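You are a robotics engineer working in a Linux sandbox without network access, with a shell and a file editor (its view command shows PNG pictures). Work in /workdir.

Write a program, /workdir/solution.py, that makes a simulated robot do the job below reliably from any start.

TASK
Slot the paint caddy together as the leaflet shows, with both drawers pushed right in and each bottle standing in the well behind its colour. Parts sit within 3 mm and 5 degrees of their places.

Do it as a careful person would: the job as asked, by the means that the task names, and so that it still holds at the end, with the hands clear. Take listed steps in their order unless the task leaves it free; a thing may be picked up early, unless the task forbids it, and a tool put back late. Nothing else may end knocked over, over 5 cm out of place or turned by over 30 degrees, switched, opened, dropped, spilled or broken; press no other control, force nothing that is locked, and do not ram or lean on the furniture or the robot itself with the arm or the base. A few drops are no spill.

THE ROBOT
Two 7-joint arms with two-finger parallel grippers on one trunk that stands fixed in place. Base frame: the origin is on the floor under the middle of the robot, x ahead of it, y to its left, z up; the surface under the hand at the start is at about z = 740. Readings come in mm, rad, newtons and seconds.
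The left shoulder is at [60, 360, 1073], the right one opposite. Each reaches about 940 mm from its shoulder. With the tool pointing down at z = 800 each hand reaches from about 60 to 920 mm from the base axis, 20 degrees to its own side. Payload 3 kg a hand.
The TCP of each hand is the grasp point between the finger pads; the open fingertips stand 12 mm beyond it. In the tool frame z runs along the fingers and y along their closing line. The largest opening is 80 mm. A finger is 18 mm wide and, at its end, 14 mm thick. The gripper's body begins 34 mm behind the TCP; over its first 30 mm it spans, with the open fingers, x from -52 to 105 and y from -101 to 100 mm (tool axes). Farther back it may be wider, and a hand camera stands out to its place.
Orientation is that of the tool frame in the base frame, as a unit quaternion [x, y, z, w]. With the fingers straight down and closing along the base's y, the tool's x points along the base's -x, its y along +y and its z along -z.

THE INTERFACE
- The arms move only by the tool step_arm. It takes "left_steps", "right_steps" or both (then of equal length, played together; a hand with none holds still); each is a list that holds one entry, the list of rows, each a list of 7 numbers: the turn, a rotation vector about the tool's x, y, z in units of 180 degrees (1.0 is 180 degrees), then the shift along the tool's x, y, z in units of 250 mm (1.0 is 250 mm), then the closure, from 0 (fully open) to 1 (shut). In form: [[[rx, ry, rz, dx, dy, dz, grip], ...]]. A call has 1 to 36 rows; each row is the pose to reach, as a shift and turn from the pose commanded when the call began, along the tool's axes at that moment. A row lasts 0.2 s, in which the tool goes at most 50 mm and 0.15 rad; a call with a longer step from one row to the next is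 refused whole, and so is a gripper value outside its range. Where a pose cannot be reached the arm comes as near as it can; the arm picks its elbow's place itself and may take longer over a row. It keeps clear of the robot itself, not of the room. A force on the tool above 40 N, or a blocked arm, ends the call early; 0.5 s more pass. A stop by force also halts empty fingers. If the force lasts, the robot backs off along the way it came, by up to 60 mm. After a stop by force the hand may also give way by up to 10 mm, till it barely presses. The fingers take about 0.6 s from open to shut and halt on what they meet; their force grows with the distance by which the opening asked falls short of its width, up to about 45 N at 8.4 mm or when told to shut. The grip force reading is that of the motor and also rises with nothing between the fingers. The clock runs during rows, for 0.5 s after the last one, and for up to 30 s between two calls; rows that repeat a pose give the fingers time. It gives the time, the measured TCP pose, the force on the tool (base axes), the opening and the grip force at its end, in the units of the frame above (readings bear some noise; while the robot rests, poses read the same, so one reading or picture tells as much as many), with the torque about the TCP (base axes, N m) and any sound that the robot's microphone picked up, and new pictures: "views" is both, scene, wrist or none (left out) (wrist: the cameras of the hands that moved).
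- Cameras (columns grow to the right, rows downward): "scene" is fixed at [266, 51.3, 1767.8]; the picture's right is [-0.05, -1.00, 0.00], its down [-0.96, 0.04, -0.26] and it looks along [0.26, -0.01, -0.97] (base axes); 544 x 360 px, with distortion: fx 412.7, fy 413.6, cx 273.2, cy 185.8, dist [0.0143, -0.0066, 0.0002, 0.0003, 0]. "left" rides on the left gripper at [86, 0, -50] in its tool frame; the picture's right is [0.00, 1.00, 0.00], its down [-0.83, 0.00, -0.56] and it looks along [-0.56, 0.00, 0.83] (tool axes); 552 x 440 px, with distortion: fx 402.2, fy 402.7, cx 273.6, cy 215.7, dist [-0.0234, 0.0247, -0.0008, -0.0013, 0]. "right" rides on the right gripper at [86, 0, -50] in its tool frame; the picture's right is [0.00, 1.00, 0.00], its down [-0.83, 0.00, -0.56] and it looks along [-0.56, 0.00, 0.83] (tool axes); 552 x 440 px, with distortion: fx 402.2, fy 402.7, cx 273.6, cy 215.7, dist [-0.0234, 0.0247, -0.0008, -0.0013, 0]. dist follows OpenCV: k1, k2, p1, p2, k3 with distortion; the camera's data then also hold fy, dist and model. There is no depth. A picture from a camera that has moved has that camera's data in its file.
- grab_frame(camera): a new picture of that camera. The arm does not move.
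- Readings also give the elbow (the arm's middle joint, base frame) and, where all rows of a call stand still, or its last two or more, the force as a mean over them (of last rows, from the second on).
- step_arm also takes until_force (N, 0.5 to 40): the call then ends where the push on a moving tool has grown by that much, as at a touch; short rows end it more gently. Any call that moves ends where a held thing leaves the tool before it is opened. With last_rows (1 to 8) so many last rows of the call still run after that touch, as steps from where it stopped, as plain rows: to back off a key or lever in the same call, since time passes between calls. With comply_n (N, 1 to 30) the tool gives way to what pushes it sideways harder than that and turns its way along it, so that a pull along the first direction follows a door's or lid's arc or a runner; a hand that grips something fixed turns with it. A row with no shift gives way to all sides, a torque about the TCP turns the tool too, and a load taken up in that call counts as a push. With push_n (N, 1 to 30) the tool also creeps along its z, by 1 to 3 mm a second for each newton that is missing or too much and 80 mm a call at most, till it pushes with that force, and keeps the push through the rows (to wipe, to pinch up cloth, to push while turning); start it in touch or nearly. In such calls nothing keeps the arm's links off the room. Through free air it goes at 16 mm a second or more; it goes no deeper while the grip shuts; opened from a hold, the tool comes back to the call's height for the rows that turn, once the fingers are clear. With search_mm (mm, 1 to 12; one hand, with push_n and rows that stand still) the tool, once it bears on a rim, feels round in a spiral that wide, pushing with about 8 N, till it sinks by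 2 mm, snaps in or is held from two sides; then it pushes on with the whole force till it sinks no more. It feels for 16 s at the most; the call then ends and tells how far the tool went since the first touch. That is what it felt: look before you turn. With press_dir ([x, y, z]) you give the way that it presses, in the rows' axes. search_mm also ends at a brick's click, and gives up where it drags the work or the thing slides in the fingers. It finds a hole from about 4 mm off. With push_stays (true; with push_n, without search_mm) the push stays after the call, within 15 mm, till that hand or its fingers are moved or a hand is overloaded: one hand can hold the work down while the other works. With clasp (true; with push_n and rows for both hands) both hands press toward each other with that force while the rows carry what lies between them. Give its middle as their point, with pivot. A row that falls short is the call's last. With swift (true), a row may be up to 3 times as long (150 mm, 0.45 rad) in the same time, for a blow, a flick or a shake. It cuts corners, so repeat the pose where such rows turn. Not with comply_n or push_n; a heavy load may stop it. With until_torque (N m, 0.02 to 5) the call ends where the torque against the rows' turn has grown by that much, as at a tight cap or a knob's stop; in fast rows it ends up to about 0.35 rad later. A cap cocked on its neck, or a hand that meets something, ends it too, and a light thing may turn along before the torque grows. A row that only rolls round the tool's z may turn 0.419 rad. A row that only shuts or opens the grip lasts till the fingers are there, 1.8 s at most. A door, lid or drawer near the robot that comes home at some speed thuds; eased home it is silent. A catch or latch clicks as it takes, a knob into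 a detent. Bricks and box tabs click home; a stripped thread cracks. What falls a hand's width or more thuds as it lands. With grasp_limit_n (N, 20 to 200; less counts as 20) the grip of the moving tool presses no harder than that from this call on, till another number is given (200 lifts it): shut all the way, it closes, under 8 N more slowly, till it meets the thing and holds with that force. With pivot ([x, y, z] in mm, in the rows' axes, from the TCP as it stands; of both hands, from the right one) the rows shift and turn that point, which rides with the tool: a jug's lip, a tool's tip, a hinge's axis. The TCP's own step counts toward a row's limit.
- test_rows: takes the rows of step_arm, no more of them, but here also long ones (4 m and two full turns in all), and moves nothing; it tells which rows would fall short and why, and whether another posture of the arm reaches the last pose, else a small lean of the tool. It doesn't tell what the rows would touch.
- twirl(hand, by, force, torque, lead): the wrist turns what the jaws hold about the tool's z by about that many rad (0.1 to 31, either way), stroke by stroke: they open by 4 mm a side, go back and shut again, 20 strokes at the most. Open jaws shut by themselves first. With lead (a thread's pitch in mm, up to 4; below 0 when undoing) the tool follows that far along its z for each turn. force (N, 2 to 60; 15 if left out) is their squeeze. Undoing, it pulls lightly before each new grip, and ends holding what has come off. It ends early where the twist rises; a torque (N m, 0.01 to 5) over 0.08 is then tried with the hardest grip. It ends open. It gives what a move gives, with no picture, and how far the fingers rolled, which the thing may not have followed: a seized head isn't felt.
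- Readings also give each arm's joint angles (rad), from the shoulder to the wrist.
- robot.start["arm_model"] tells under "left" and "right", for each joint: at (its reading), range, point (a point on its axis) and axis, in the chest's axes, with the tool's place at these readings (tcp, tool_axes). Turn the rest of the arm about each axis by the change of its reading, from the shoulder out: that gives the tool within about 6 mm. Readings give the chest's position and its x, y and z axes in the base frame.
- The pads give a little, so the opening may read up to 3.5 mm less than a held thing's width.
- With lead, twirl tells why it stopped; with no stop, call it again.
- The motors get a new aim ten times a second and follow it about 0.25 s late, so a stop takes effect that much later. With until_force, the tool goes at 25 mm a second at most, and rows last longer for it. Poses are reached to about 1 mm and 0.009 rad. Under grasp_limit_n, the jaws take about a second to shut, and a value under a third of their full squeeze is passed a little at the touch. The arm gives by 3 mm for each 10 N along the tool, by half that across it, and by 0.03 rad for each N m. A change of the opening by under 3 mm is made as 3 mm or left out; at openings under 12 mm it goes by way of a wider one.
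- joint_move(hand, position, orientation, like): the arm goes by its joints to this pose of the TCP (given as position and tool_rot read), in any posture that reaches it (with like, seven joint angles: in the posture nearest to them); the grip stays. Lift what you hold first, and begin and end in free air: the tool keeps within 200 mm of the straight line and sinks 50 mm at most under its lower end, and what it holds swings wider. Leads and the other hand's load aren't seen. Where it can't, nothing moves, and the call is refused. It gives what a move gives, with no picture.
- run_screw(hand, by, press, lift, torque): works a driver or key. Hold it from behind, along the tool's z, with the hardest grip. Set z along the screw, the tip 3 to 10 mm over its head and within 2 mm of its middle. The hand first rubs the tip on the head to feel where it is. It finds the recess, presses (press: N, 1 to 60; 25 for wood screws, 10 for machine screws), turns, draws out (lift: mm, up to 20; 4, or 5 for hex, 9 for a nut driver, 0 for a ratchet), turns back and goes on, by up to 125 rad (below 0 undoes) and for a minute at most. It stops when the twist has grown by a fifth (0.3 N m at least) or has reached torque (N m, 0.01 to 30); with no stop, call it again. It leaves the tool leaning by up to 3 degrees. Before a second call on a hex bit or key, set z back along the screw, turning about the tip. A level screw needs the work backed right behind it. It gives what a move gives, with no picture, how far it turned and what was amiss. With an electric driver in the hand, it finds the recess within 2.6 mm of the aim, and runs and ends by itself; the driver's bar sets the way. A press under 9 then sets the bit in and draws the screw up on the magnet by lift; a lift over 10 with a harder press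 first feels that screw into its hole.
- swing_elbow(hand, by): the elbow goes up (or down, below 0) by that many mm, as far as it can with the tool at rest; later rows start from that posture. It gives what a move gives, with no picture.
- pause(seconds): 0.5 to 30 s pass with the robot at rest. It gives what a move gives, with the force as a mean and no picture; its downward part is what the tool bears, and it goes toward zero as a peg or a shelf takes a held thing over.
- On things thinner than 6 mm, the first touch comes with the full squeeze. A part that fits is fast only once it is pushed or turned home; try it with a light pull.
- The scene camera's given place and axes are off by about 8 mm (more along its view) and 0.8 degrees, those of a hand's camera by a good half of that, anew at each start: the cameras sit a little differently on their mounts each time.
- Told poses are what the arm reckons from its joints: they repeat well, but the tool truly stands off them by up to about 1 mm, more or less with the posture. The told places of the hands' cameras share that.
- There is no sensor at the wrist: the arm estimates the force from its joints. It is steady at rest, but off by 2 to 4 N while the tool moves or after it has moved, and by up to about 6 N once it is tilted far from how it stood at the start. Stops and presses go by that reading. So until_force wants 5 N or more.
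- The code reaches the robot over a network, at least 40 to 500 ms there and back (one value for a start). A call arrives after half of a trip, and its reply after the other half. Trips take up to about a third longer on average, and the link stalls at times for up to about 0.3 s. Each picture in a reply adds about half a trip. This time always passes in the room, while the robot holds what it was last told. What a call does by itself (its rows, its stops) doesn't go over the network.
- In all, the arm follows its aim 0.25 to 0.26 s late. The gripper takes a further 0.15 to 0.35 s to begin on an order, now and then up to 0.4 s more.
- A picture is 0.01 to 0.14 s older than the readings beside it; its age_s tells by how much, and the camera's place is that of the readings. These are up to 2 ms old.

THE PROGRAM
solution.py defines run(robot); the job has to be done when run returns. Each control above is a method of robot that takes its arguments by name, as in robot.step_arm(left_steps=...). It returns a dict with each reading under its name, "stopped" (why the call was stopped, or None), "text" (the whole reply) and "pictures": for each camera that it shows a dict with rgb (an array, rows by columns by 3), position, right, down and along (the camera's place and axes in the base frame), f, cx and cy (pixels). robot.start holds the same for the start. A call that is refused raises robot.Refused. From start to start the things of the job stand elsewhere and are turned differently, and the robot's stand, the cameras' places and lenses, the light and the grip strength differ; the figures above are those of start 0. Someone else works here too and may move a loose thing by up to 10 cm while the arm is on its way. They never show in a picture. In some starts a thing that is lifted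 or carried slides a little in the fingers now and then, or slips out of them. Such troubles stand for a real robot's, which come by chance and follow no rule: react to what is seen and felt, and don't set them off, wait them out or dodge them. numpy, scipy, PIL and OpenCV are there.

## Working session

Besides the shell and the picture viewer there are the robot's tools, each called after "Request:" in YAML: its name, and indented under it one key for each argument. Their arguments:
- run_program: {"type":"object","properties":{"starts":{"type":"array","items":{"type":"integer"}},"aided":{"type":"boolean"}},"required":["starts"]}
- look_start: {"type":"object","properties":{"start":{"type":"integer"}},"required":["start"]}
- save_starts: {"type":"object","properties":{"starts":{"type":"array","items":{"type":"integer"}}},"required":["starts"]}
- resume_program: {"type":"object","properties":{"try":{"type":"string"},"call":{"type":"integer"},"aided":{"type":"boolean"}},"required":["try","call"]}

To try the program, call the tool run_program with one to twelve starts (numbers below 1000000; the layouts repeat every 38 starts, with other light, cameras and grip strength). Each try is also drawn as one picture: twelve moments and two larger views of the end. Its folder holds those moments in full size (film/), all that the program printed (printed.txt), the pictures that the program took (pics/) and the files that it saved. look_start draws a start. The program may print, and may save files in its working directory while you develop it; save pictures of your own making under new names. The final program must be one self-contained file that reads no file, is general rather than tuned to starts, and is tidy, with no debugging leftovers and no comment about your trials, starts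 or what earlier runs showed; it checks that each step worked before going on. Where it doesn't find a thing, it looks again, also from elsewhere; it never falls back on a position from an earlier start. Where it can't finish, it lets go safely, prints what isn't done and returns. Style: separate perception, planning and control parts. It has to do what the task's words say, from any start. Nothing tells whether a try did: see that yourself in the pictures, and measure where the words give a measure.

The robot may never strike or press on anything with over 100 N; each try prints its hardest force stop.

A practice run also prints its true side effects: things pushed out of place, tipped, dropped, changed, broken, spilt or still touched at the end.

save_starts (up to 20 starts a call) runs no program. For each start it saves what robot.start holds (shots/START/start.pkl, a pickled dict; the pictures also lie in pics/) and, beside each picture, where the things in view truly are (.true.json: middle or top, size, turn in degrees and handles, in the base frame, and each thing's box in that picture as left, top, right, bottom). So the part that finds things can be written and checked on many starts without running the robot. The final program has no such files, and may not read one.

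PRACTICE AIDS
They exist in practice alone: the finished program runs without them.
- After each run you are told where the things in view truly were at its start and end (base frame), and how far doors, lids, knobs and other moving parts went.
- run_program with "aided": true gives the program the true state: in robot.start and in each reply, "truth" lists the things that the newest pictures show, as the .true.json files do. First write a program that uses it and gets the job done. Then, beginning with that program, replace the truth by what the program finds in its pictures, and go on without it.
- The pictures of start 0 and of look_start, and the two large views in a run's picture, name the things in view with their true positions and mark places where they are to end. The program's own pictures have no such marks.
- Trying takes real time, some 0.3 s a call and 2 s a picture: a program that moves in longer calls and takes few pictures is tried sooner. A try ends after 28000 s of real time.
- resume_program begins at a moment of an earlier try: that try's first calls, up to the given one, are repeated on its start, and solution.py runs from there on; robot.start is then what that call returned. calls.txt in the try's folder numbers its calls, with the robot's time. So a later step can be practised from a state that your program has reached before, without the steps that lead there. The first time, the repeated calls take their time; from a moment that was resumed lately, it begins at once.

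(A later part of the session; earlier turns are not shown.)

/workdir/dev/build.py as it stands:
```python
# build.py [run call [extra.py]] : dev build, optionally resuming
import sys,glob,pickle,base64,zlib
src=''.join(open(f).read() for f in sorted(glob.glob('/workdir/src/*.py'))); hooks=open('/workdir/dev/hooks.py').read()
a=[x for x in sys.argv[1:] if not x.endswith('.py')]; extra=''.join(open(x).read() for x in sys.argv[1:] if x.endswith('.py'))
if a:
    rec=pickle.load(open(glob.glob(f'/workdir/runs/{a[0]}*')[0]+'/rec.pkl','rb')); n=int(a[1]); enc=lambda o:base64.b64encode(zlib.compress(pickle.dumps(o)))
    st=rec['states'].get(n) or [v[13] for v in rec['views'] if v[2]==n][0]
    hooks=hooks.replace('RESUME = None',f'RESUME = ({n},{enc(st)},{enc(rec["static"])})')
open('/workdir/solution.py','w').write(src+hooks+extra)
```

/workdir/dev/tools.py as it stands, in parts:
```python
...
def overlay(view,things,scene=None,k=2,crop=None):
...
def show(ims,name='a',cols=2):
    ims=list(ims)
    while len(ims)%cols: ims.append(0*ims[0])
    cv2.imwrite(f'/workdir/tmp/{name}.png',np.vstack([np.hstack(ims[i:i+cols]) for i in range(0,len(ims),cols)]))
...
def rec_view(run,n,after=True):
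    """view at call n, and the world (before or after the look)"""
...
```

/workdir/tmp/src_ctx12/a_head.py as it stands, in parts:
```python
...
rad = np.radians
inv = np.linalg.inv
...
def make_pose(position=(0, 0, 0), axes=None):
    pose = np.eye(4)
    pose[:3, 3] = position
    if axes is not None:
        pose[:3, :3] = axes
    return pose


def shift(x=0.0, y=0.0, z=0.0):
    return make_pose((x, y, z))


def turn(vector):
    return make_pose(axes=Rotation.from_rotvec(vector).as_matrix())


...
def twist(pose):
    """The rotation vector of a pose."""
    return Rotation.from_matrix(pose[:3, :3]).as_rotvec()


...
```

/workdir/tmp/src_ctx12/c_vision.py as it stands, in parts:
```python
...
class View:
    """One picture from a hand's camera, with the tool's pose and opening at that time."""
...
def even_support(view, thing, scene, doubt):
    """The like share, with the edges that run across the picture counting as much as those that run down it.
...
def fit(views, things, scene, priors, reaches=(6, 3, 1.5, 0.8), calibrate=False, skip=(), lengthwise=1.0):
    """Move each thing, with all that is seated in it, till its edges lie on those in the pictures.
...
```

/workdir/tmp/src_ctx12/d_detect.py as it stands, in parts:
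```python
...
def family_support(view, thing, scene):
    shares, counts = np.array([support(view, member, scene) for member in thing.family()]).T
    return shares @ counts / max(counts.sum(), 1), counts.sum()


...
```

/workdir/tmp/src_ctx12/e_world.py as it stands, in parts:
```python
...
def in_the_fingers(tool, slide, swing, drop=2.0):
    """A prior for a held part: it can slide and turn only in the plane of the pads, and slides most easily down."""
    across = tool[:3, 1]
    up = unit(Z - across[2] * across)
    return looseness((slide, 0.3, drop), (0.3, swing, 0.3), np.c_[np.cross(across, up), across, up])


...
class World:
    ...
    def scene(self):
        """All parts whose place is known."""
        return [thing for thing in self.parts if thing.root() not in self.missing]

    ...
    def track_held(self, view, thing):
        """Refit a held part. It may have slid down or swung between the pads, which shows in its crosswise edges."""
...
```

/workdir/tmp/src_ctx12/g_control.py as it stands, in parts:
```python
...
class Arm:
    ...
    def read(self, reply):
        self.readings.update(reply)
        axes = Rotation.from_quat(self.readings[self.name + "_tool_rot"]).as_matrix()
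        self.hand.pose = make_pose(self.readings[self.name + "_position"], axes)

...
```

View /workdir/tmp/a.png

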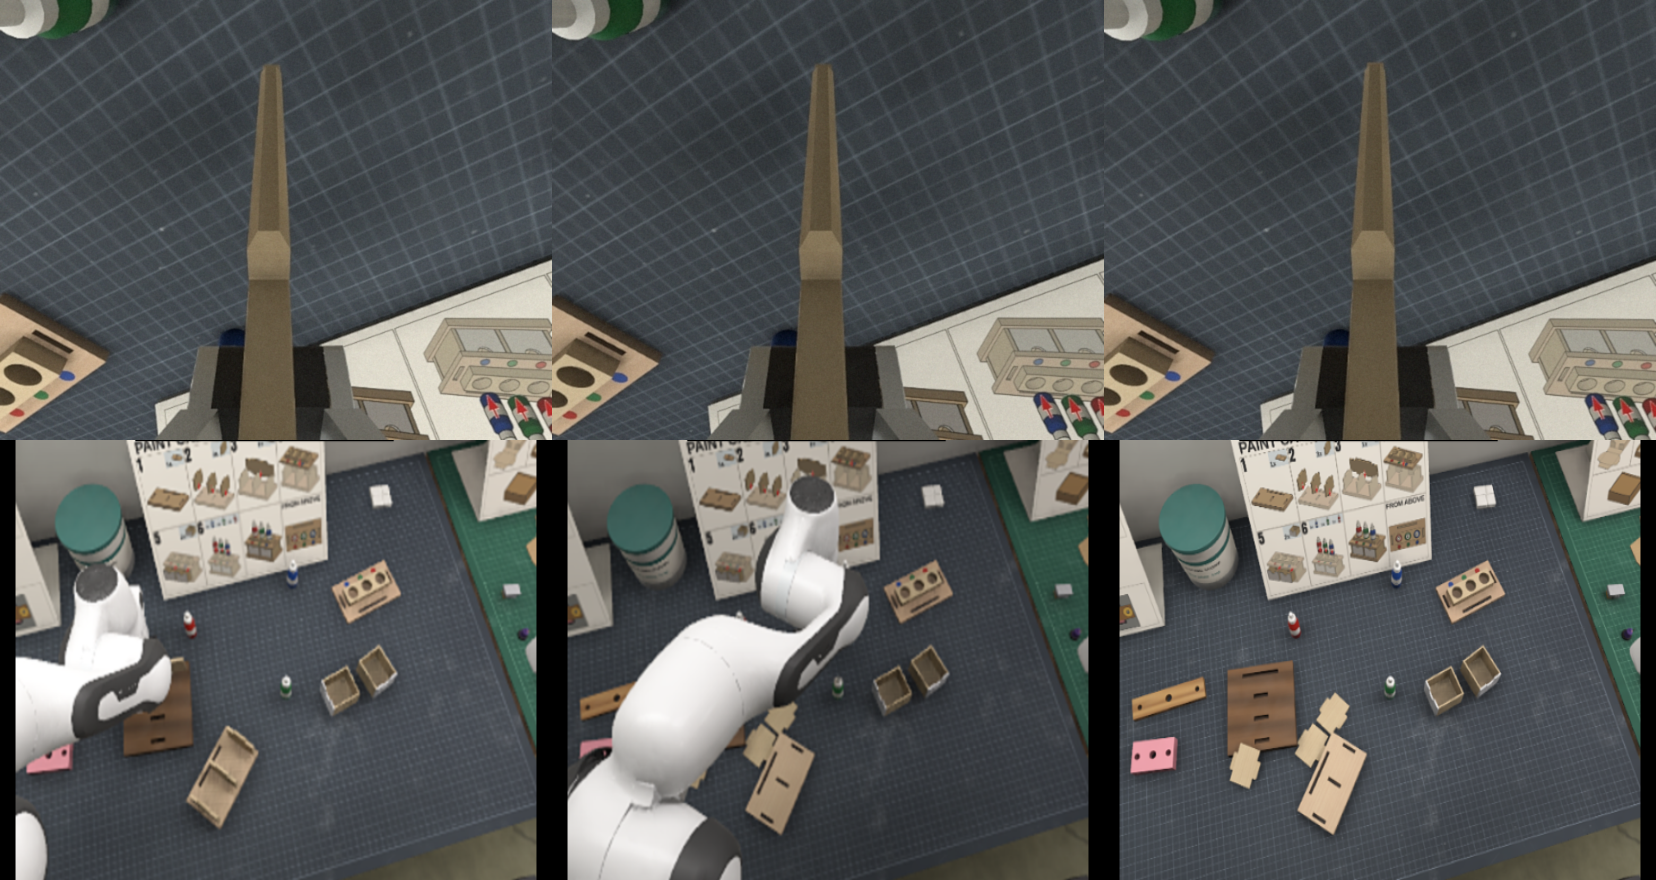

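```bash
cd /workdir && python - <<'E'
import glob,json,numpy as np,cv2
fs=sorted(glob.glob('/workdir/runs/048_start500023/pics/*.json'))[-17:-8]
ims=[]
for f in fs:
    j=json.load(open(f)); print(f.split('/')[-1], {k:v for k,v in j.items() if k in('position','along','right')})
    im=cv2.imread(f.replace('json','png')); cv2.putText(im,f.split('/')[-1],(5,18),0,0.6,(0,255,255),2); ims.append(im)
cv2.imwrite('/workdir/tmp/a.png',np.vstack([np.hstack(ims[i:i+3]) for i in (0,3,6)]))
E
sed -n 104,120p runs/048_start500023/calls.txt | tr '\n' ';'
```

```text
123_left.json {'position': [644.2, 305.2, 842.6], 'right': [0.9952, -0.0973, 0.0064], 'along': [-0.0494, -0.5604, -0.8268]}
129_left.json {'position': [349.9, 84.1, 940.0], 'right': [-0.7018, 0.7123, 0.0002], 'along': [0.4005, 0.3947, -0.827]}
131_left.json {'position': [349.4, 82.5, 855.8], 'right': [-0.7079, 0.7063, 0.0004], 'along': [0.3969, 0.3982, -0.827]}
135_left.json {'position': [350.3, 83.2, 907.6], 'right': [-0.7085, 0.7057, -0.0003], 'along': [0.3964, 0.3976, -0.8275]}
139_left.json {'position': [687.9, 326.1, 906.7], 'right': [0.9952, -0.0981, -0.0023], 'along': [-0.0571, -0.5598, -0.8267]}
142_left.json {'position': [688.9, 326.8, 840.4], 'right': [0.9952, -0.0977, -0.0027], 'along': [-0.0572, -0.5599, -0.8266]}
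148_left.json {'position': [408.7, 208.8, 938.1], 'right': [0.7087, 0.7056, 0.001], 'along': [0.397, -0.3976, -0.8272]}
154_left.json {'position': [694.0, 327.1, 938.5], 'right': [0.9957, -0.0925, -0.0011], 'along': [-0.0527, -0.5589, -0.8276]}
158_left.json {'position': [603.3, 6.3, 938.7], 'right': [0.5029, 0.8644, -0.0046], 'along': [0.4838, -0.2858, -0.8272]}
104 212.8 s step_arm;105 213.1 s grab_frame;106 215.4 s step_arm;107 217.1 s step_arm;108 218.7 s step_arm;109 219.1 s grab_frame;110 221.0 s step_arm;111 225.6 s step_arm;112 225.9 s grab_frame;113 227.5 s step_arm;114 231.1 s step_arm;115 231.4 s grab_frame;116 233.3 s step_arm;117 234.7 s step_arm;118 236.6 s step_arm;119 239.6 s step_arm;120 239.9 s grab_frame;
```

View /workdir/tmp/a.png

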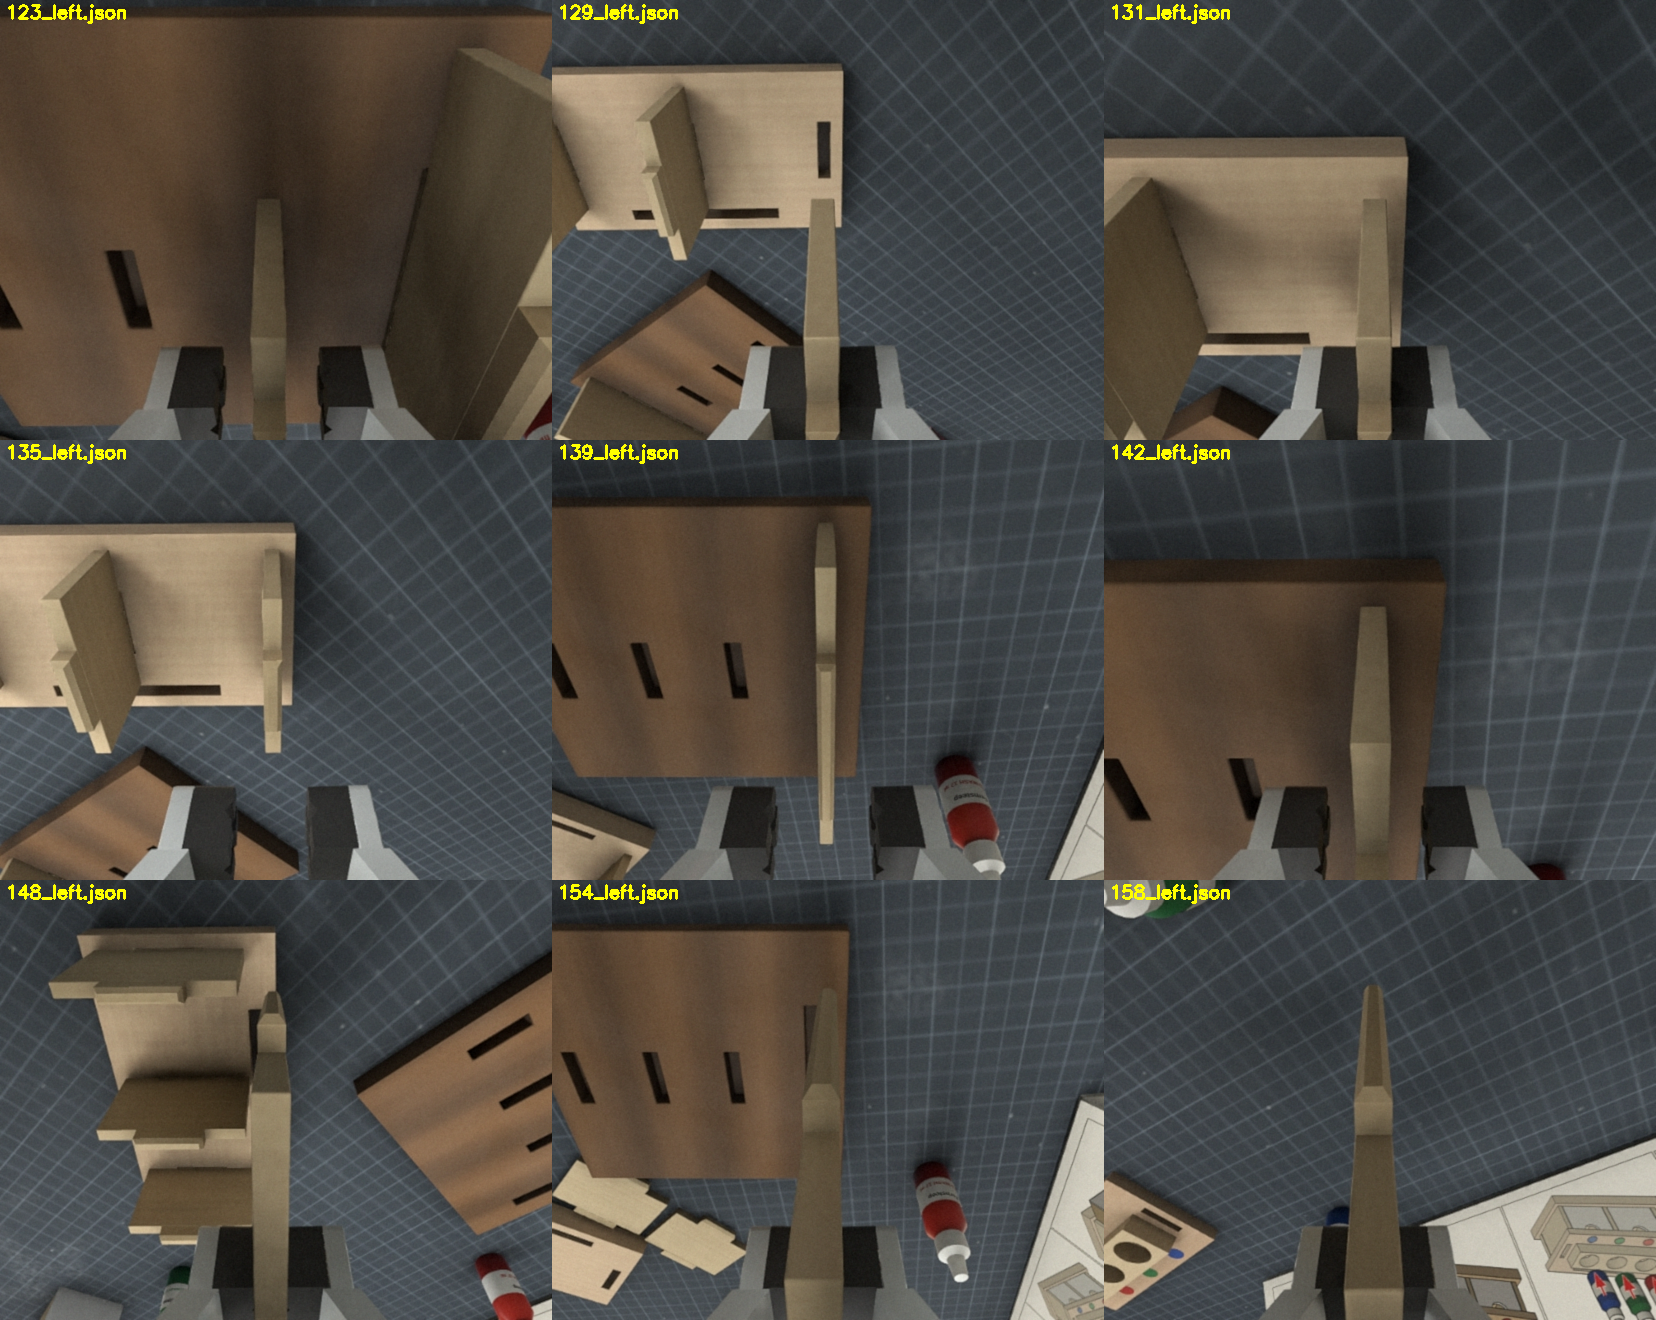

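```bash
cd /workdir && python dev/build.py && cat dev/hooks.py | head -120
```

```text
# ---- dev hooks ----
import pickle, sys, time, traceback, base64, zlib
np.set_printoptions(precision=2, suppress=True, linewidth=200)
RESUME = None
_LOG = open('log.txt', 'w'); _N = [0]; _T = [0.0]; _VIEWS = []; _JOB = [None]; _TRUTH = []
def log(*a):
    _LOG.write(f'{_N[0]:4d} {_T[0]:6.1f} ' + ' '.join(map(str, a)) + '\n'); _LOG.flush()
def chain():
    f = sys._getframe(2); out = []
    while f and f.f_code.co_name != 'run':
        n = f.f_code.co_name
        if not n.startswith('_') and n not in ('<lambda>', 'follow', 'command', '<listcomp>', '<genexpr>'): out.append(n)
        f = f.f_back
    return '>'.join(out[::-1][-4:])
class _Proxy:
    def __init__(s, r): s.r = r; s.start = r.start; s.Refused = r.Refused
    def __getattr__(s, name):
        f = getattr(s.r, name)
        def _call(**k):
            rep = f(**k); _N[0] += 1; _T[0] = rep.get('t', _T[0])
            h = k.get('camera') or k.get('hand') or ('left' if 'left_steps' in k else 'right')
            if h == 'scene': h = 'left'
            if name != 'grab_frame':
                rows = len(k[h + '_steps'][0]) if h + '_steps' in k else name
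                snd = [v for kk, v in rep.items() if 'sound' in kk and v]
                log(h[0], chain(), rows, np.round(rep[h + '_position'], 1).tolist(), 'F', np.round(rep[h + '_contact_force']).astype(int).tolist(), 'w', rep[h + '_grip_width'], (rep['stopped'] or '')[:40], *snd, 'J', np.round(rep[h + '_joint angles'], 1).tolist())
            extra = [l for l in rep['text'].splitlines() if not l.startswith(('t:', 'left_', 'right_', 'chest', 'truth', 'picture')) and 'force on the tool changed' not in l and 'joints allow' not in l]
            if name != 'grab_frame' and extra: log('TEXT', ' | '.join(extra)[:400], rep[h + '_joint angles'])
            if 'truth' in rep: _TRUTH.append((_N[0], rep['truth']))
            return rep
        return _call
def _snap(w): return [(k, t.pose.copy()) for k, t in enumerate(w.parts) if t in w.scene()]
_look0 = Arm.look
def _look(a):
    v = _look0(a)
    _VIEWS.append([a.name, f'{_N[0]} {chain()}', _N[0], v.told, v.tool, v.opening, v.focal, v.centre, v.distortion, a.mount.error.copy(), a.mount.cast, _snap(_JOB[0].world), None, _state(_JOB[0])])
    return v
Arm.look = _look
_jl0 = Job.look
def _jl(s, arm, *a, **k):
    before = {t: t.pose for t in s.world.scene()}; loc = arm.held.local if arm.held else None; c0 = time.process_time()
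    out = _jl0(s, arm, *a, **k); _VIEWS[-1][12] = _snap(s.world)
    msg = [f'{t.name}:{gap(before[t], t.pose)[0]:.1f}/{np.degrees(gap(before[t], t.pose)[1]):.1f}' if t in before else f'{t.name}:FOUND{t.pose[:2, 3].round()}' for t in out[1]]
    if arm.held and loc is not None:
        d = inv(arm.pose) @ arm.held.pose @ inv(loc); msg.append(f'HELD {arm.held.name} d={arm.held.local[:3, 3] - loc[:3, 3]} r={np.degrees(twist(d))} sup={np.round(family_support(out[0], arm.held, s.world.scene()), 2)}')
    log(arm.name[0], 'LOOK', chain(), *msg, 'missing ' + str([t.name for t in s.world.missing]) if s.world.missing else '', f'cpu{time.process_time() - c0:.1f}')
    return out
Job.look = _jl
_tr0 = World.track
def _tr(w, view, thing, prior, *a, **k):
    p0 = thing.pose; out = _tr0(w, view, thing, prior, *a, **k)
    if sys._getframe(1).f_code.co_name == 'is_seated':
        d = inv(p0) @ thing.pose; log('CONFIRM', thing.name, out, d[:3, 3], np.degrees(twist(d)), np.round(family_support(view, thing, w.scene()), 2))
    return out
World.track = _tr
_sf0 = World.search_fallen
def _sf(w, views, thing, centre):
    _sf0(w, views, thing, centre); log('SPACE', thing.name, 'MISSING' if thing in w.missing else 'fallen' if thing.fallen else thing.parent and thing.parent.name, thing.pose[:3, 3], 'tilt', np.degrees(np.arccos(np.clip(thing.pose[2, 2],-1,1))).round())
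World.search_fallen = _sf
_pk0 = Job.pick
def _pk(s, thing, plan):
    log('PICK', thing.name, '%.1f' % plan.cost, *[f'{L.arm.name[0]} w{L.grasp.width} lean {np.degrees(np.arccos(np.clip(-(L.source @ L.grasp.pose)[2, 2],-1,1))):.0f}>{np.degrees(np.arccos(np.clip(-(L.goal @ L.grasp.pose)[2, 2],-1,1))):.0f} tcp {L.grasp.pose[:3, 3].round()}' for L in plan.legs()]); return _pk0(s, thing, plan)
Job.pick = _pk
_df0 = drawer_front
def drawer_front(*a):
    out = _df0(*a); log('FRONT', out); return out
_sb0 = Setback.__init__
def _sb(s, *a):
    log('SETBACK', chain(), *a); Exception.__init__(s, *a)
Setback.__init__ = _sb
def _state(j):
    w = j.world; hands = [a.hand for a in j.arms]; allp = w.parts + hands
    idx = lambda t: None if t is None else allp.index(t)
    return dict(parts=[(idx(t.parent), t.local.copy(), [idx(c) for c in t.children]) for t in allp], fallen=[t.fallen for t in allp], missing=[idx(t) for t in w.missing], bare=np.packbits(w.bare), votes=w.dot_votes.copy(),
        leaf=(w.leaflet.pose, w.leaflet.shape.boxes[0][:, 0]), arms=[(a.mount.error.copy(), a.mount.cast, a.aim, a.asked_opening, a.grasp and vars(a.grasp)) for a in j.arms],
        site=w.site, once=set(j.once_done))
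def _restore(j, st):
    w = j.world; allp = w.parts + [a.hand for a in j.arms]
    for t, (p, loc, ch) in zip(allp, st['parts']):
        t.parent = None if p is None else allp[p]; t.children = [allp[c] for c in ch]
        if t in w.parts: t.local = loc
    w.missing = [allp[k] for k in st['missing']]; w.bare = np.unpackbits(st['bare'])[:w.bare.size].reshape(w.bare.shape).astype(bool); w.dot_votes = st['votes']
    w.leaflet.pose = st['leaf'][0]; w.leaflet.shape = leaflet_shape(tuple(st['leaf'][1]))
    for a, (e, c, aim, op, g) in zip(j.arms, st['arms']): a.mount.error, a.mount.cast, a.aim, a.asked_opening, a.grasp = e, c, aim, op, g and Grasp(**g)
    w.site = st.get('site', st['kept'][0] if st.get('kept') else None); j.once_done = st.get('once', {'survey of the table', 'placing of the holder'})
    for t, f in zip(allp, st.get('fallen', [])): t.fallen = f
_STATES = {}
def _mark(name):
    f0 = getattr(Job, name)
    def _f(s, *a, **k):
        _STATES[_N[0]] = _state(s); log('=====', name); return f0(s, *a, **k)
    setattr(Job, name, _f)
for _name in ('fit_part', 'site_base', 'fit_drawer', 'recover', 'inspect', 'bring_holder_near', 'make_room', 'park', 'push'):
    if hasattr(Job, _name): _mark(_name)
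_gb0 = Job.get_bearings
def _gb(s):
    if RESUME: return
    _gb0(s)
    for a in s.arms: log('MOUNT', a.name, a.mount.error[:3], np.degrees(a.mount.error[3:]))
    for t in s.world.standing(): log('AT', t.name, t.pose[:3, 3], np.degrees(yaw_of(t.pose)).round(1))
    log('LEAF', s.world.leaflet.pose[:2, 3], s.world.leaflet.shape.boxes[0][:, 0])
Job.get_bearings = _gb
def run(robot):
    p = _Proxy(robot)
    if RESUME: p.start = {**pickle.loads(zlib.decompress(base64.b64decode(RESUME[2]))), **{k: v for k, v in robot.start.items() if k != 'pictures'}}; Arm.view_of0 = Arm.view_of; Arm.view_of = lambda s, r: Arm.view_of0(s, r) if 'pictures' in r else None
    job = _JOB[0] = Job(p)
    if RESUME: _N[0] = RESUME[0]; _restore(job, pickle.loads(zlib.decompress(base64.b64decode(RESUME[1]))))
    try:
        if 'TEST' in globals(): TEST(job)
        else: job.run()
    except Exception:
        log(traceback.format_exc()); print(traceback.format_exc()[-600:])
    finally:
        for t in job.world.scene(): log('END', t.name, t.parent and t.parent.name, t.pose[:3, 3], np.degrees(yaw_of(t.pose)).round(1))
        pickle.dump(dict(views=_VIEWS, states=_STATES, truth=_TRUTH, static={k: p.start[k] for k in ('arm_model', 'chest position', 'chest axes')}), open('rec.pkl', 'wb'))
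```

Request:
run_program:
  starts: [500023]
  aided: true

```text
start 500023: the program ran to its end; ended at 624 s after 311 calls; force stops 0; side effects: none; picture: runs/049_start500023/film.png
truly, at the start (base frame, mm): slotted caddy base middle [700.0, -13.0, 748.0], turned -120.0 degrees; short upright panel middle [552.0, 228.0, 778.0], turned -96.0 degrees; short upright panel middle [594.0, 224.0, 778.0], turned -96.0 degrees; short upright panel middle [636.0, 220.0, 778.0], turned -96.0 degrees; long back panel middle [678.0, 216.0, 778.0], turned -96.0 degrees; caddy top middle [739.0, -313.0, 751.0], turned 102.0 degrees; small caddy drawer middle [548.0, -186.0, 761.0], turned -168.0 degrees; small caddy drawer middle [565.0, -279.0, 761.0], turned -71.0 degrees; sealed red wash middle [748.0, 124.0, 779.0], turned 172.0 degrees; sealed green wash middle [577.0, -68.0, 779.0], turned -131.0 degrees; sealed blue wash middle [799.0, -138.0, 779.0], turned -73.0 degrees; panel holder middle [615.0, 222.0, 748.0], turned -96.0 degrees; clamp bar middle [680.0, 425.0, 745.0], turned -87.0 degrees; pink mould half middle [580.0, 460.0, 749.0], turned -97.0 degrees; sealed casting stone tub middle [950.0, 305.0, 813.0], turned -98.0 degrees
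truly, at the end (base frame, mm): slotted caddy base middle [463.0, 103.0, 748.0], turned -46.0 degrees; short upright panel middle [460.0, 100.0, 778.0], turned 44.0 degrees; short upright panel middle [506.0, 53.0, 778.0], turned -136.0 degrees; short upright panel middle [414.0, 147.0, 778.0], turned 44.0 degrees; long back panel middle [487.0, 126.0, 778.0], turned -46.0 degrees; caddy top middle [463.0, 103.0, 812.0], turned -46.0 degrees; small caddy drawer middle [438.0, 124.0, 777.0], turned -46.0 degrees; small caddy drawer middle [484.0, 77.0, 777.0], turned -46.0 degrees; sealed red wash middle [434.0, 127.0, 849.0], turned 124.0 degrees; sealed green wash middle [461.0, 100.0, 849.0], turned -172.0 degrees; sealed blue wash middle [488.0, 74.0, 849.0], turned -75.0 degrees; pink mould half middle [580.0, 460.0, 749.0], turned -97.0 degrees; model barrel middle [475.0, -665.0, 752.0], turned -90.0 degrees; figurine middle [565.0, -655.0, 753.0], turned -75.0 degrees; clamp bar middle [680.0, 425.0, 745.0], turned -87.0 degrees; brown box left front ear middle [464.0, -765.0, 741.0], turned to -0.0 degrees (shut 90.0, open 0.0)
truly, parts that move: brown box left front ear turns from 90 (shut) to 0 (open) degrees: -0 at the start, -0 to -0 on the way, -0 at the end
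top: the top has slipped out of the fingers
The caddy is put together.
```

```bash
cd /workdir && grep -n "back panel" runs/049_start500023/log.txt | cut -c1-260 | head; grep MOUNT runs/049_start500023/log.txt; cat runs/048_start500023/pics/148_left.json; echo; ls dev; cat dev/ov.py; cat dev/lib.py 2>/dev/null | head -60
```

```text
127: 106  214.5 PICK back panel 0.0 l w6 lean 0>0 tcp [-26.   0.  14.]
138: 117  235.5 l LOOK attempt>fit_part>slot_in>hover panel holder:0.5/0.2 base:0.7/0.2 drawer:0.5/0.1 red bottle:0.5/0.0 HELD back panel d=[ 0.07 -0.07 -0.34] r=[ 0.05 -0.17 -0.03] sup=[ 0.91 70.  ]  cpu1.2
142: 121  242.5 l LOOK attempt>fit_part>slot_in>line_up panel holder:0.5/0.0 base:0.5/0.1 HELD back panel d=[ 0.03 -0.01 -0.17] r=[ 0.34 -0.09 -0.16] sup=[ 0.94 70.  ]  cpu1.1
147: 125  248.8 CONFIRM back panel True [-0.08 -0.03 -0.14] [0.09 0.04 0.03] [ 1. 46.]
180: 146  293.6 CONFIRM back panel True [-0.27  0.03 -0.23] [ 0.16 -0.11  0.02] [ 1. 48.]
401: 311  623.4 END back panel base [486.8  125.42 778.57] -45.6
  37   72.1 MOUNT right [ -0.34   2.26 -10.47] [ 0.18  0.08 -0.46]
  37   72.1 MOUNT left [ 0.64 -0.57 -1.67] [0.06 0.12 0.18]
{"position": [408.7, 208.8, 938.1], "right": [0.7087, 0.7056, 0.001], "down": [0.5833, -0.5866, 0.5618], "along": [0.397, -0.3976, -0.8272], "f": 402.2, "cx": 273.6, "cy": 215.7, "fy": 402.7, "dist": [-0.0234, 0.0247, -0.0008, -0.0013, 0], "model": "radial", "age_s": 0.018}
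build.py
cases.py
dr.sh
drops.py
dry.py
e1.py
e10.py
e11.py
e12.py
e13.py
e14.py
e15.py
e16.py
e17.py
e2.py
e20.py
e21.py
e22.py
e23.py
e24.py
e25.py
e3.py
e30.py
e31.py
e32.py
e33.py
e34.py
e35.py
e36.py
e37.py
e38.py
e39.py
e4.py
e40.py
e41.py
e42.py
e5.py
e50.py
e51.py
e52.py
e53.py
e54.py
e55.py
e56.py
e57.py
e58.py
e59.py
e6.py
e60.py
e61.py
e7.py
e8.py
e9.py
fake.py
held.py
hooks.py
last.py
lg.sh
lib0.py
lib1.py
measure.py
mkworlds.py
ov.py
sb.sh
sh.sh
st.py
sum.py
tools.py
# ov.py run call [call...] : overlays into tmp/a.png
exec(open('/workdir/dev/tools.py').read())
ns=sys.argv[2:]; k=2 if len(ns)<=1 else 1.4 if len(ns)<=2 else 1; ims=[]
for n in ns:
    v,w=rec_view(sys.argv[1],abs(int(n)),int(n)>0); im=overlay(v,w.scene(),k=k).copy(); cv2.putText(im,v.tag,(4,14),0,.45,(0,255,255)); ims.append(im)
show(ims,cols=min(len(ims),2 if len(ims)<5 else 3))
```

```bash
cd /workdir && grep -n "def \|^[A-Z_]* = \|^class " src/f_plan.py | cut -c1-150; grep -n -A22 "def panel_grasps" src/f_plan.py; grep -n -A14 "def plan_laying_down" src/f_plan.py; grep -n -A8 "^def raised" src/f_plan.py; grep -n "TRAVEL_LEVEL =\|GENTLE\b.*=" src/*.py | head
```

```text
5:DOWN = turn(Y * np.pi)
6:CAMERA_AXIS = unit((-0.56, 0, 0.83))
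7:OPEN = 80.0
9:TRAVEL_LEVEL = TABLE + 90
10:BLOCKED = 6.0  # the cost of having to move a loose part out of the way
13:def tool_pose(point, yaw, pitch=0.0):
18:def view_pose(point, distance, yaw, pitch):
24:def swing_and_yaw(pose):
30:def hand_boxes(opening):
37:def separation(poses, boxes, things):
53:def marker(pose, boxes):
58:def raised(pose, boxes, level=TRAVEL_LEVEL):
62:def backed_off(tool, distance):
68:class Reach:
71:    def __init__(self, model, chest):
82:    def azimuth(self, point):
85:    def posture(self, poses):
106:    def strain(self, poses):
115:    def drawn_in(self, pose, by):
118:    def within(self, pose):
123:    def line(self, start, end, pace=FAST):
134:def plan_travel(reach, start, end, boxes, obstacles):
150:def plan_view(arm, world, point, distance, yaw, pitch):
162:class Grasp:
170:def leaning_grasps(point, yaw, width, opening, pitches, cost=0.0):
179:def lying_grasps(point, up, across, width, depths):
186:LEANS = (0, -15, 15, -30, 30, -42, 42)
188:FITTING_GRASPS = {
197:MOVING_GRASPS = {
207:RESCUE_GRASPS = {
220:def alike(poses, shape):
225:def crowding(world, poses, boxes, obstacles):
234:def blockers(world, poses, boxes, obstacles):
238:def hand_costs(arm, world, poses, opening, obstacles):
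249:def pick_costs(arms, world, thing, poses, grasps, obstacles):
257:class Transfer:
269:    def legs(self):
273:def plan_transfers(arms, world, thing, sources, goals, grasps, goal_costs=0.0):
290:WORK_SPACE = np.array([box(190, (-50, 60), (0, 100)), box(210, (-135, -40), (0, 100)),
294:def at_site(world, boxes):
299:def free_spots(world, thing, keep_out, count=40):
314:def resting_places(arms, world, thing, keep_out=()):
325:def plan_parking(arms, world, thing, keep_out=(), goals=None):
334:def is_hemmed_in(arms, world, thing):
342:def best_goal(arm, world, thing, grasp, goals, goal_costs):
352:def plan_laying_down(arm, world):
361:STAND_OFF = 160.0
362:MEETINGS = np.array(list(itertools.product((430, 500, 570), rad((0, -25, 25)), rad((0, -20, -40)), rad((0, -15, 15)))))
363:MEETING_POSES = np.array([shift(x, 0, TABLE + 260) @ turn(Z * yaw) @ turn(Y * pitch) @ turn(X * roll)
367:def plan_meeting(giver, taker, given, taken):
378:def rescue_picks(arm, world, thing, count=16):
389:def rightings(thing):
399:def plan_rescue(arms, world, thing):
421:class Drag:
430:HOOK_GAP = 5.0
433:def hooks(thing):
452:def plan_drag(arms, world, thing, onward):
481:def remoteness(arms, thing):
486:def is_near(thing, others, distance):
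490:def rescue_cost(arms, world, fallen, pushed):
499:PUSH_LEAN = rad(-28)
502:def pushing_pose(x, y):
510:def drawer_way(side, height):
517:def base_sites(arms, world):
531:def holder_sites(arms, world):
541:def slide_paths(start, sites, count):
557:class Slide:
565:def plan_slide(arms, world, handle, sites, costs):
590:def misfit(thing, target):
352:def plan_laying_down(arm, world):
353-    """A pose for the held part just above a free spot, in whatever way it hangs from fingers that point down."""
354-    spots, costs = free_spots(world, arm.held, ())
355-    tools = (spots[:, None] @ spins(4) @ DOWN @ shift(*-arm.held.local[:3, 3])).reshape(-1, 4, 4)
356-    tools[:, 2, 3] += TABLE + 2 - lowest(tools, arm.boxes())
357-    costs = np.repeat(costs, 4) + hand_costs(arm, world, tools, arm.grasp.opening, world.obstacles())
358-    return (tools[costs.argmin()] if len(costs) else arm.pose) @ arm.held.local
359-
360-
361-STAND_OFF = 160.0
362-MEETINGS = np.array(list(itertools.product((430, 500, 570), rad((0, -25, 25)), rad((0, -20, -40)), rad((0, -15, 15)))))
363-MEETING_POSES = np.array([shift(x, 0, TABLE + 260) @ turn(Z * yaw) @ turn(Y * pitch) @ turn(X * roll)
364-                          for x, yaw, pitch, roll in MEETINGS])
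365-
366-
58:def raised(pose, boxes, level=TRAVEL_LEVEL):
59-    return shift(z=max(0.0, level - lowest(pose, boxes))) @ pose
60-
61-
62-def backed_off(tool, distance):
63-    """The tool's pose, drawn back as nearly upward as the plane of its pads allows."""
64-    across = tool[:3, 1]
65-    return shift(*distance * unit(Z - across[2] * across)) @ tool
66-
src/f_plan.py:8:FAST, STEADY, GENTLE = (45.0, 0.14), (25.0, 0.1), (10.0, 0.05)  # mm and rad per row
src/f_plan.py:9:TRAVEL_LEVEL = TABLE + 90
```

```bash
cd /workdir && cat dev/tools.py; sed -n 186,196p src/f_plan.py; cat dev/held.py | head -50
```

```text
import glob,pickle,json,sys,os,time
exec(''.join(open(f).read() for f in sorted(glob.glob('/workdir/src/*.py'))))
np.set_printoptions(precision=2,suppress=True,linewidth=160)
def toolpose(r,h): return make_pose(r[h+'_position'],Rotation.from_quat(r[h+'_tool_rot']).as_matrix())
def old_views(run,mounts):
    out=[]
    for p in pickle.load(open(f'/workdir/runs/{run}/shots.pkl','rb')):
        h=p['hand']; v=View(p,mounts[h],toolpose(p['reading'],h),p['reading'][h+'_grip_width']); v.hand=h; v.tag=p['tag']; out.append(v)
    return out
def true_things(lst):
    out=[]
    for t in lst:
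        n=t['name']; c=t['centre']; y=rad(t['yaw'])
        for key,sh,z in (('caddy base',BASE,740),('caddy top',TOP,740),('drawer',DRAWER,740),('holder',HOLDER,740),('wash',BOTTLE,740),('short',SHORT_PANEL,778),('back panel',BACK_PANEL,778)):
            if key in n: out.append(Thing(n,sh,flat_pose(c[0],c[1],y,z)))
    return out
def overlay(view,things,scene=None,k=2,crop=None):
    im=cv2.resize(view.rgb.astype(np.uint8)[...,::-1],None,fx=k,fy=k,interpolation=cv2.INTER_CUBIC)
    for t in things:
        P,N,f,w,lit=find_edges(view,t,scene or things,1.0)
        if not len(P): continue
        for u,ff,ww,l in zip(view.project(P),f,w,lit):
            col=(0,0,255) if ww<.1 or abs(ff)>1.2 else (0,255,0) if l else (255,255,0)
            cv2.circle(im,tuple(np.round(((u+.5)*k-.5)*16).astype(int)),16,col,-1,cv2.LINE_AA,4)
    return im[::-1,::-1]
def show(ims,name='a',cols=2):
    ims=list(ims)
    while len(ims)%cols: ims.append(0*ims[0])
    cv2.imwrite(f'/workdir/tmp/{name}.png',np.vstack([np.hstack(ims[i:i+cols]) for i in range(0,len(ims),cols)]))
def desc(t): return '%s %s yaw %.2f tilt %s'%(t.name,t.pose[:3,3],np.degrees(yaw_of(t.pose)),np.degrees(t.pose[:2,2]))

def load_views(run,mounts=None):
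    mounts=mounts or {'left':Mount(),'right':Mount()}; out=[]
    for rec in pickle.load(open(f'/workdir/runs/{run}/views.pkl','rb')):
        h,tag,rgb,told,tool,opening,focal,centre,dist=rec[:9]
        if rgb.ndim==1: rgb=cv2.imdecode(rgb,1)
        v=View.__new__(View); v.rgb=rgb.astype(np.float32); v.told,v.tool,v.opening,v.focal,v.centre,v.distortion=told,tool,opening,focal,centre,dist
        v.mount=mounts[h]; v.error=np.zeros(6); v.memo={}; v.hand=h; v.tag=tag; v.extra=rec[9:]; out.append(v)
    return out
def start_truth(i):
    tt={}
    for c in ('scene','left','right'):
        for t in json.load(open(f'/workdir/shots/{i%38}/pics/000_{c}.true.json'))['things']: tt[t['name'],tuple(t['centre'])]=t
    return list(tt.values())
class FakeArm:
    def __init__(s,name,st):
        s.name=name; s.reach=Reach(st['arm_model'][name],make_pose(st['chest position']))
ST0=pickle.load(open('/workdir/shots/0/start.pkl','rb'))
def true_world(i):
    tt=start_truth(i); w=World(); T=true_things(tt); w.missing=[]
    by=lambda sh:[t for t in T if t.shape is sh]
    ok=len(by(HOLDER))==1 and len(by(BASE))==1 and len(by(TOP))==1 and len(by(DRAWER))==2 and len(by(BOTTLE))==3
    for mine,sh in (([w.holder],HOLDER),([w.base],BASE),([w.top],TOP),(w.drawers,DRAWER)):
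        for k,m in enumerate(mine):
            if k<len(by(sh)): m.pose=by(sh)[k].pose
            else: w.missing.append(m)
    for b in w.bottles:
        c=[t for t in by(BOTTLE) if b.colour in t.name]
        if c: b.pose=c[0].pose
        else: w.missing.append(b)
    dx,dy=DXY[i%38]
    lx,lyaw=LEAF[i%38]; w.leaflet.pose=leaflet_pose(lx,10+dy,lyaw); w.leaflet.shape=leaflet_shape((-240,240))
    w.bare=(FLOOR_PLAN[...,0]>max(250+dx,280))&(FLOOR_PLAN[...,0]<lx)&(FLOOR_PLAN[...,1]>-500+dy)&(FLOOR_PLAN[...,1]<390+dy)
    return w,ok
DXY={}
for i in range(38):
    for t in start_truth(i):
        for n,c in (('clamp bar',(680,475)),('pink mould half',(580,510)),('model barrel',(475,-615)),('figurine',(565,-605)),('model altar',(655,-610)),('sealed casting stone tub',(950,355))):
            if t['name']==n: DXY[i]=(t['centre'][0]-c[0],t['centre'][1]-c[1])
    DXY.setdefault(i,(50,0))

if os.path.exists('/workdir/tmp/leaf.pkl'): LEAF,DXY=pickle.load(open('/workdir/tmp/leaf.pkl','rb'))
def draw(w,title='',k=.5):
    im=np.full((400,560,3),255,np.uint8); px=lambda P:np.c_[280-P[:,1]*k,(1100-P[:,0])*k].round().astype(np.int32)
    im[tuple(px(FLOOR_PLAN[w.bare]).T[::-1].clip(0,[[399],[559]]))]=200
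    for s in (1,-1): cv2.circle(im,tuple(px(np.array([[60,360*s,0]]))[0].tolist()),int(800*k),(255,150,0),1)
    for t in w.scene()+[w.leaflet]:
        col={'red':(0,0,255),'green':(0,160,0),'blue':(255,0,0)}.get(t.colour,(0,0,0))
        for b in t.shape.boxes[:1] if t.shape in (BOTTLE,) else t.shape.boxes:
            P=carry(t.pose,corners([b])); P=P[P[:,2]<900] if t is w.leaflet else P
            cv2.polylines(im,[cv2.convexHull(px(P))],True,col,1)
        if t.shape in (BASE,TOP,DRAWER): cv2.circle(im,tuple(px(carry(t.pose,[[0,-38,0]]))[0].tolist()),3,(255,0,255),-1)
    cv2.putText(im,title,(5,20),0,.6,(0,0,0)); return im[30:370,60:500] if not title else cv2.putText(im[30:370,60:500].copy(),title,(5,20),0,.6,(0,0,0))

import functools
@functools.cache
def rec_of(run):
    run=sorted(glob.glob(f'/workdir/runs/{run}*'))[-1]; return run,pickle.load(open(run+'/rec.pkl','rb'))
def rec_view(run,n,after=True):
    """view at call n, and the world (before or after the look)"""
    path,rec=rec_of(run); r=[v for v in rec['views'] if v[2]==n][0]
    h,tag,_,told,tool,opening,focal,centre,dist,err,cast,s0,s1,st=r
    v=View.__new__(View); pics=[f for f in sorted(glob.glob(f'{path}/pics/*.png'),key=lambda f:int(os.path.basename(f).split('_')[0])) if 'scene' not in f and not os.path.basename(f).startswith('000')]; pics=pics[len(pics)-len(rec['views']):]
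    f=pics[[x[2] for x in rec['views']].index(n)]; assert h in f; v.rgb=cv2.imread(f)[...,::-1].astype(np.float32)
    v.told,v.tool,v.opening,v.focal,v.centre,v.distortion=told,tool,opening,focal,centre,dist
    v.mount=Mount(); v.mount.error=err; v.mount.cast=cast; v.error=np.zeros(6); v.memo={}; v.hand=h; v.tag=tag
    w=World(); hands=[Thing('right hand',None),Thing('left hand',None)]; allp=w.parts+hands
    for t,(p,loc,ch) in zip(allp,st['parts']): t.parent=None if p is None else allp[p]; t.children=[allp[c] for c in ch]; t.local=loc
    for t,f in zip(allp,st.get('fallen',[])): t.fallen=f
    w.site=st.get('site'); w.missing=[allp[k] for k in st['missing']]; w.bare=np.unpackbits(st['bare'])[:w.bare.size].reshape(w.bare.shape).astype(bool)
    w.leaflet.pose=st['leaf'][0]; w.leaflet.shape=leaflet_shape(tuple(st['leaf'][1])); w.dot_votes=st['votes']
    if after and s1:
        for k,p in sorted(s1,key=lambda kp:w.parts[kp[0]].parent is not None): w.parts[k].pose=p
        w.missing=[t for k,t in enumerate(w.parts) if t.parent is None and k not in dict(s1)]
    return v,w
LEANS = (0, -15, 15, -30, 30, -42, 42)
# Long parts are held off their middle toward the camera, which then sees past their end.
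FITTING_GRASPS = {
    SHORT_PANEL: leaning_grasps((0, 0, 14), 0, 6, 24, LEANS),
    BACK_PANEL: [*leaning_grasps((-26, 0, 14), 0, 6, 24, LEANS[:5]),
                 *leaning_grasps((-42, 0, 14), 0, 6, 24, LEANS[:4], 0.3)],
    TOP: [g for side, x in itertools.product((1, -1), (19, 40)) for g in leaning_grasps(
        (-side * x, WELL_Y, 22), (1 - side) * np.pi / 2, 36, 56, (0, -15, 15, -30), (x - 19) / 50)],
    DRAWER: [Grasp(tool_pose((0, -21, 36), -np.pi / 2, rad(-15)), 58, 76)],
    BOTTLE: leaning_grasps((0, 0, 49), 0, 24, 48, (0, -15, 15)) + leaning_grasps((0, 0, 49), 0, 24, 48, (-30, 30), 1.0),
}
import re,glob,sys,numpy as np
for f in sorted(glob.glob(f'/workdir/runs/{sys.argv[1]}*/log.txt')):
    for l in open(f):
        m=re.search(r'HELD (.*) d=\[(.*?)\] r=\[(.*?)\] sup=\[(.*?)\]',l)
        if m:
            d,r,s=[np.array(x.split(),float) for x in m.groups()[1:]]
            if np.abs(d).max()>1.5 or np.abs(r).max()>2.5 or s[0]<.6: print(f[14:25],l[:12],l.split()[4][-22:],m.group(1),d,r,s)
```

```bash
cd /workdir && cat > dev/e62.py <<'E'
exec(open('/workdir/dev/tools.py').read())
def view_from(path, like):
    j=json.load(open(path+'.json')); j['rgb']=cv2.imread(path+'.png')[...,::-1]
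    cam=make_pose(j['position'],Rotation.from_matrix(np.c_[j['right'],j['down'],j['along']]).as_matrix())
    tool=cam@inv(inv(like.tool)@like.told)
    return View(j,like.mount,tool,like.opening)
if __name__=='__main__':
  ims=[]
  v0,w=rec_view('049',117,False)
  p=w.back_panel; nominal=p.local.copy(); print(nominal[:3,3])
  for n in (148,154,158,194):
    v=view_from(f'/workdir/runs/048_start500023/pics/{n}_left',v0); p.parent.pose=v.tool
    p.local=nominal; scene=w.scene()
    print(n,'nominal',even_support(v,p,scene,4))
    w.track_held(v,p); d=p.local@inv(nominal); print('  tracked',d[:3,3],np.degrees(twist(d)),even_support(v,p,scene,4),family_support(v,p,scene))
    ims.append(overlay(v,[p],k=1))
    res=[]
    for a in range(-64,65,4):
      for dz in (-6,0,6,12):
        for dx in (-8,0,8):
          p.local=shift(dx,0,dz)@turn(Y*rad(a))@nominal
          fit([v],[p],scene,[in_the_fingers(v.tool,1.5,3)],(3,1.5,.8),lengthwise=0.0)
          fit([v],[p],scene,[in_the_fingers(v.tool,.005,.005,.005)],(1.5,.8))
          d=p.local@inv(nominal); res.append((even_support(v,p,scene,4),family_support(v,p,scene),d[:3,3],np.degrees(twist(d))[1],p.local))
    res.sort(key=lambda r:-r[0])
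    for r in res[:40:5]: print('    %.2f'%r[0],np.round(r[1],2),r[2],'%.1f'%r[3])
    p.local=res[0][4]; ims.append(overlay(v,[p],k=1))
  show([ims[k] for k in (0,2,4,1,3,5)],cols=3)
E
time python dev/e62.py
```

```text
[-25.56   0.    13.85]
148 nominal 0.4183467741935484
  tracked [ 0. -0. -0.] [ 0.  0. -0.] 0.4183467741935484 (np.float64(0.7), np.float64(70.0))
    0.68 [ 1. 28.] [-8.06  0.   11.97] 44.1
    0.64 [ 0.93 28.  ] [-8.7  -0.06 -0.59] 29.1
    0.63 [ 0.69 78.  ] [9.2  0.09 2.29] -26.5
    0.61 [ 0.84 32.  ] [-0.56 -0.13  5.65] 36.8
    0.61 [ 0.86 28.  ] [-6.84 -0.   12.59] 46.3
    0.59 [ 0.71 76.  ] [ 6.5  -0.07 -1.98] -19.0
    0.58 [ 0.78 32.  ] [-1.17 -0.21 -0.97] 25.7
    0.57 [ 0.77 30.  ] [-9.45 -0.01 -1.31] 26.2
154 nominal 0.1935483870967742
  tracked [-0. -0.  0.] [0. 0. 0.] 0.1935483870967742 (np.float64(0.34285714285714286), np.float64(70.0))
    0.56 [ 0.75 52.  ] [ 9.32 -0.27 -6.73] 17.5
    0.48 [ 0.69 26.  ] [-0.88 -0.25 -6.66] 33.3
    0.46 [ 0.65 26.  ] [ 0.19 -0.1   6.09] 47.7
    0.44 [ 0.49 72.  ] [-1.1   0.81  7.02] -32.2
    0.44 [ 0.6 30. ] [-1.37  0.02 11.36] 50.0
    0.42 [ 0.56 32.  ] [-7.23  0.02 -5.23] 18.9
    0.42 [ 0.57 30.  ] [-7.28  0.19 12.4 ] 42.9
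    0.42 [ 0.74 34.  ] [ 7.55 -0.18  5.75] 36.6
158 nominal 0.1774193548387097
  tracked [-0.  0.  0.] [-0.  0. -0.] 0.1774193548387097 (np.float64(0.3142857142857143), np.float64(70.0))
    0.76 [ 0.8 30. ] [ 8.76 -0.07  6.26] 58.5
    0.57 [ 0.67 42.  ] [ 9.58 -0.02  9.48] 37.3
    0.52 [ 0.63 46.  ] [9.87 0.02 4.92] 32.2
    0.50 [ 0.83 24.  ] [ 0.92 -0.04 -5.42] 38.6
    0.48 [ 0.67 48.  ] [ 9.1   0.15 -7.15] 18.1
    0.47 [ 0.65 20.  ] [-7.35 -0.05 -5.55] 39.0
    0.45 [ 0.53 30.  ] [-7.49 -0.08 12.29] 43.2
    0.42 [ 0.75 32.  ] [8.39 0.02 0.23] 35.5
194 nominal 0.14516129032258066
  tracked [-0.  0.  0.] [0. 0. 0.] 0.14516129032258066 (np.float64(0.2571428571428571), np.float64(70.0))
    0.78 [ 0.91 46.  ] [9.21 0.03 0.43] 58.2
    0.57 [ 0.67 48.  ] [ 7.79  0.03 -0.07] 56.4
    0.52 [ 0.72 96.  ] [ 0.77 -0.14 -5.57] 59.0
    0.45 [ 0.59 96.  ] [-0.75 -0.06 -0.37] 65.0
    0.43 [ 0.74 46.  ] [ 8.    0.03 -6.  ] 20.0
    0.42 [ 0.75 32.  ] [ 9.06  0.14 12.34] 54.5
    0.42 [ 0.83 30.  ] [ 0.    0.02 -6.  ] 24.0
    0.42 [ 0.54 48.  ] [-7.06  0.14  0.58] 54.7
real	0m33.998s
user	0m33.551s
sys	0m0.107s
```

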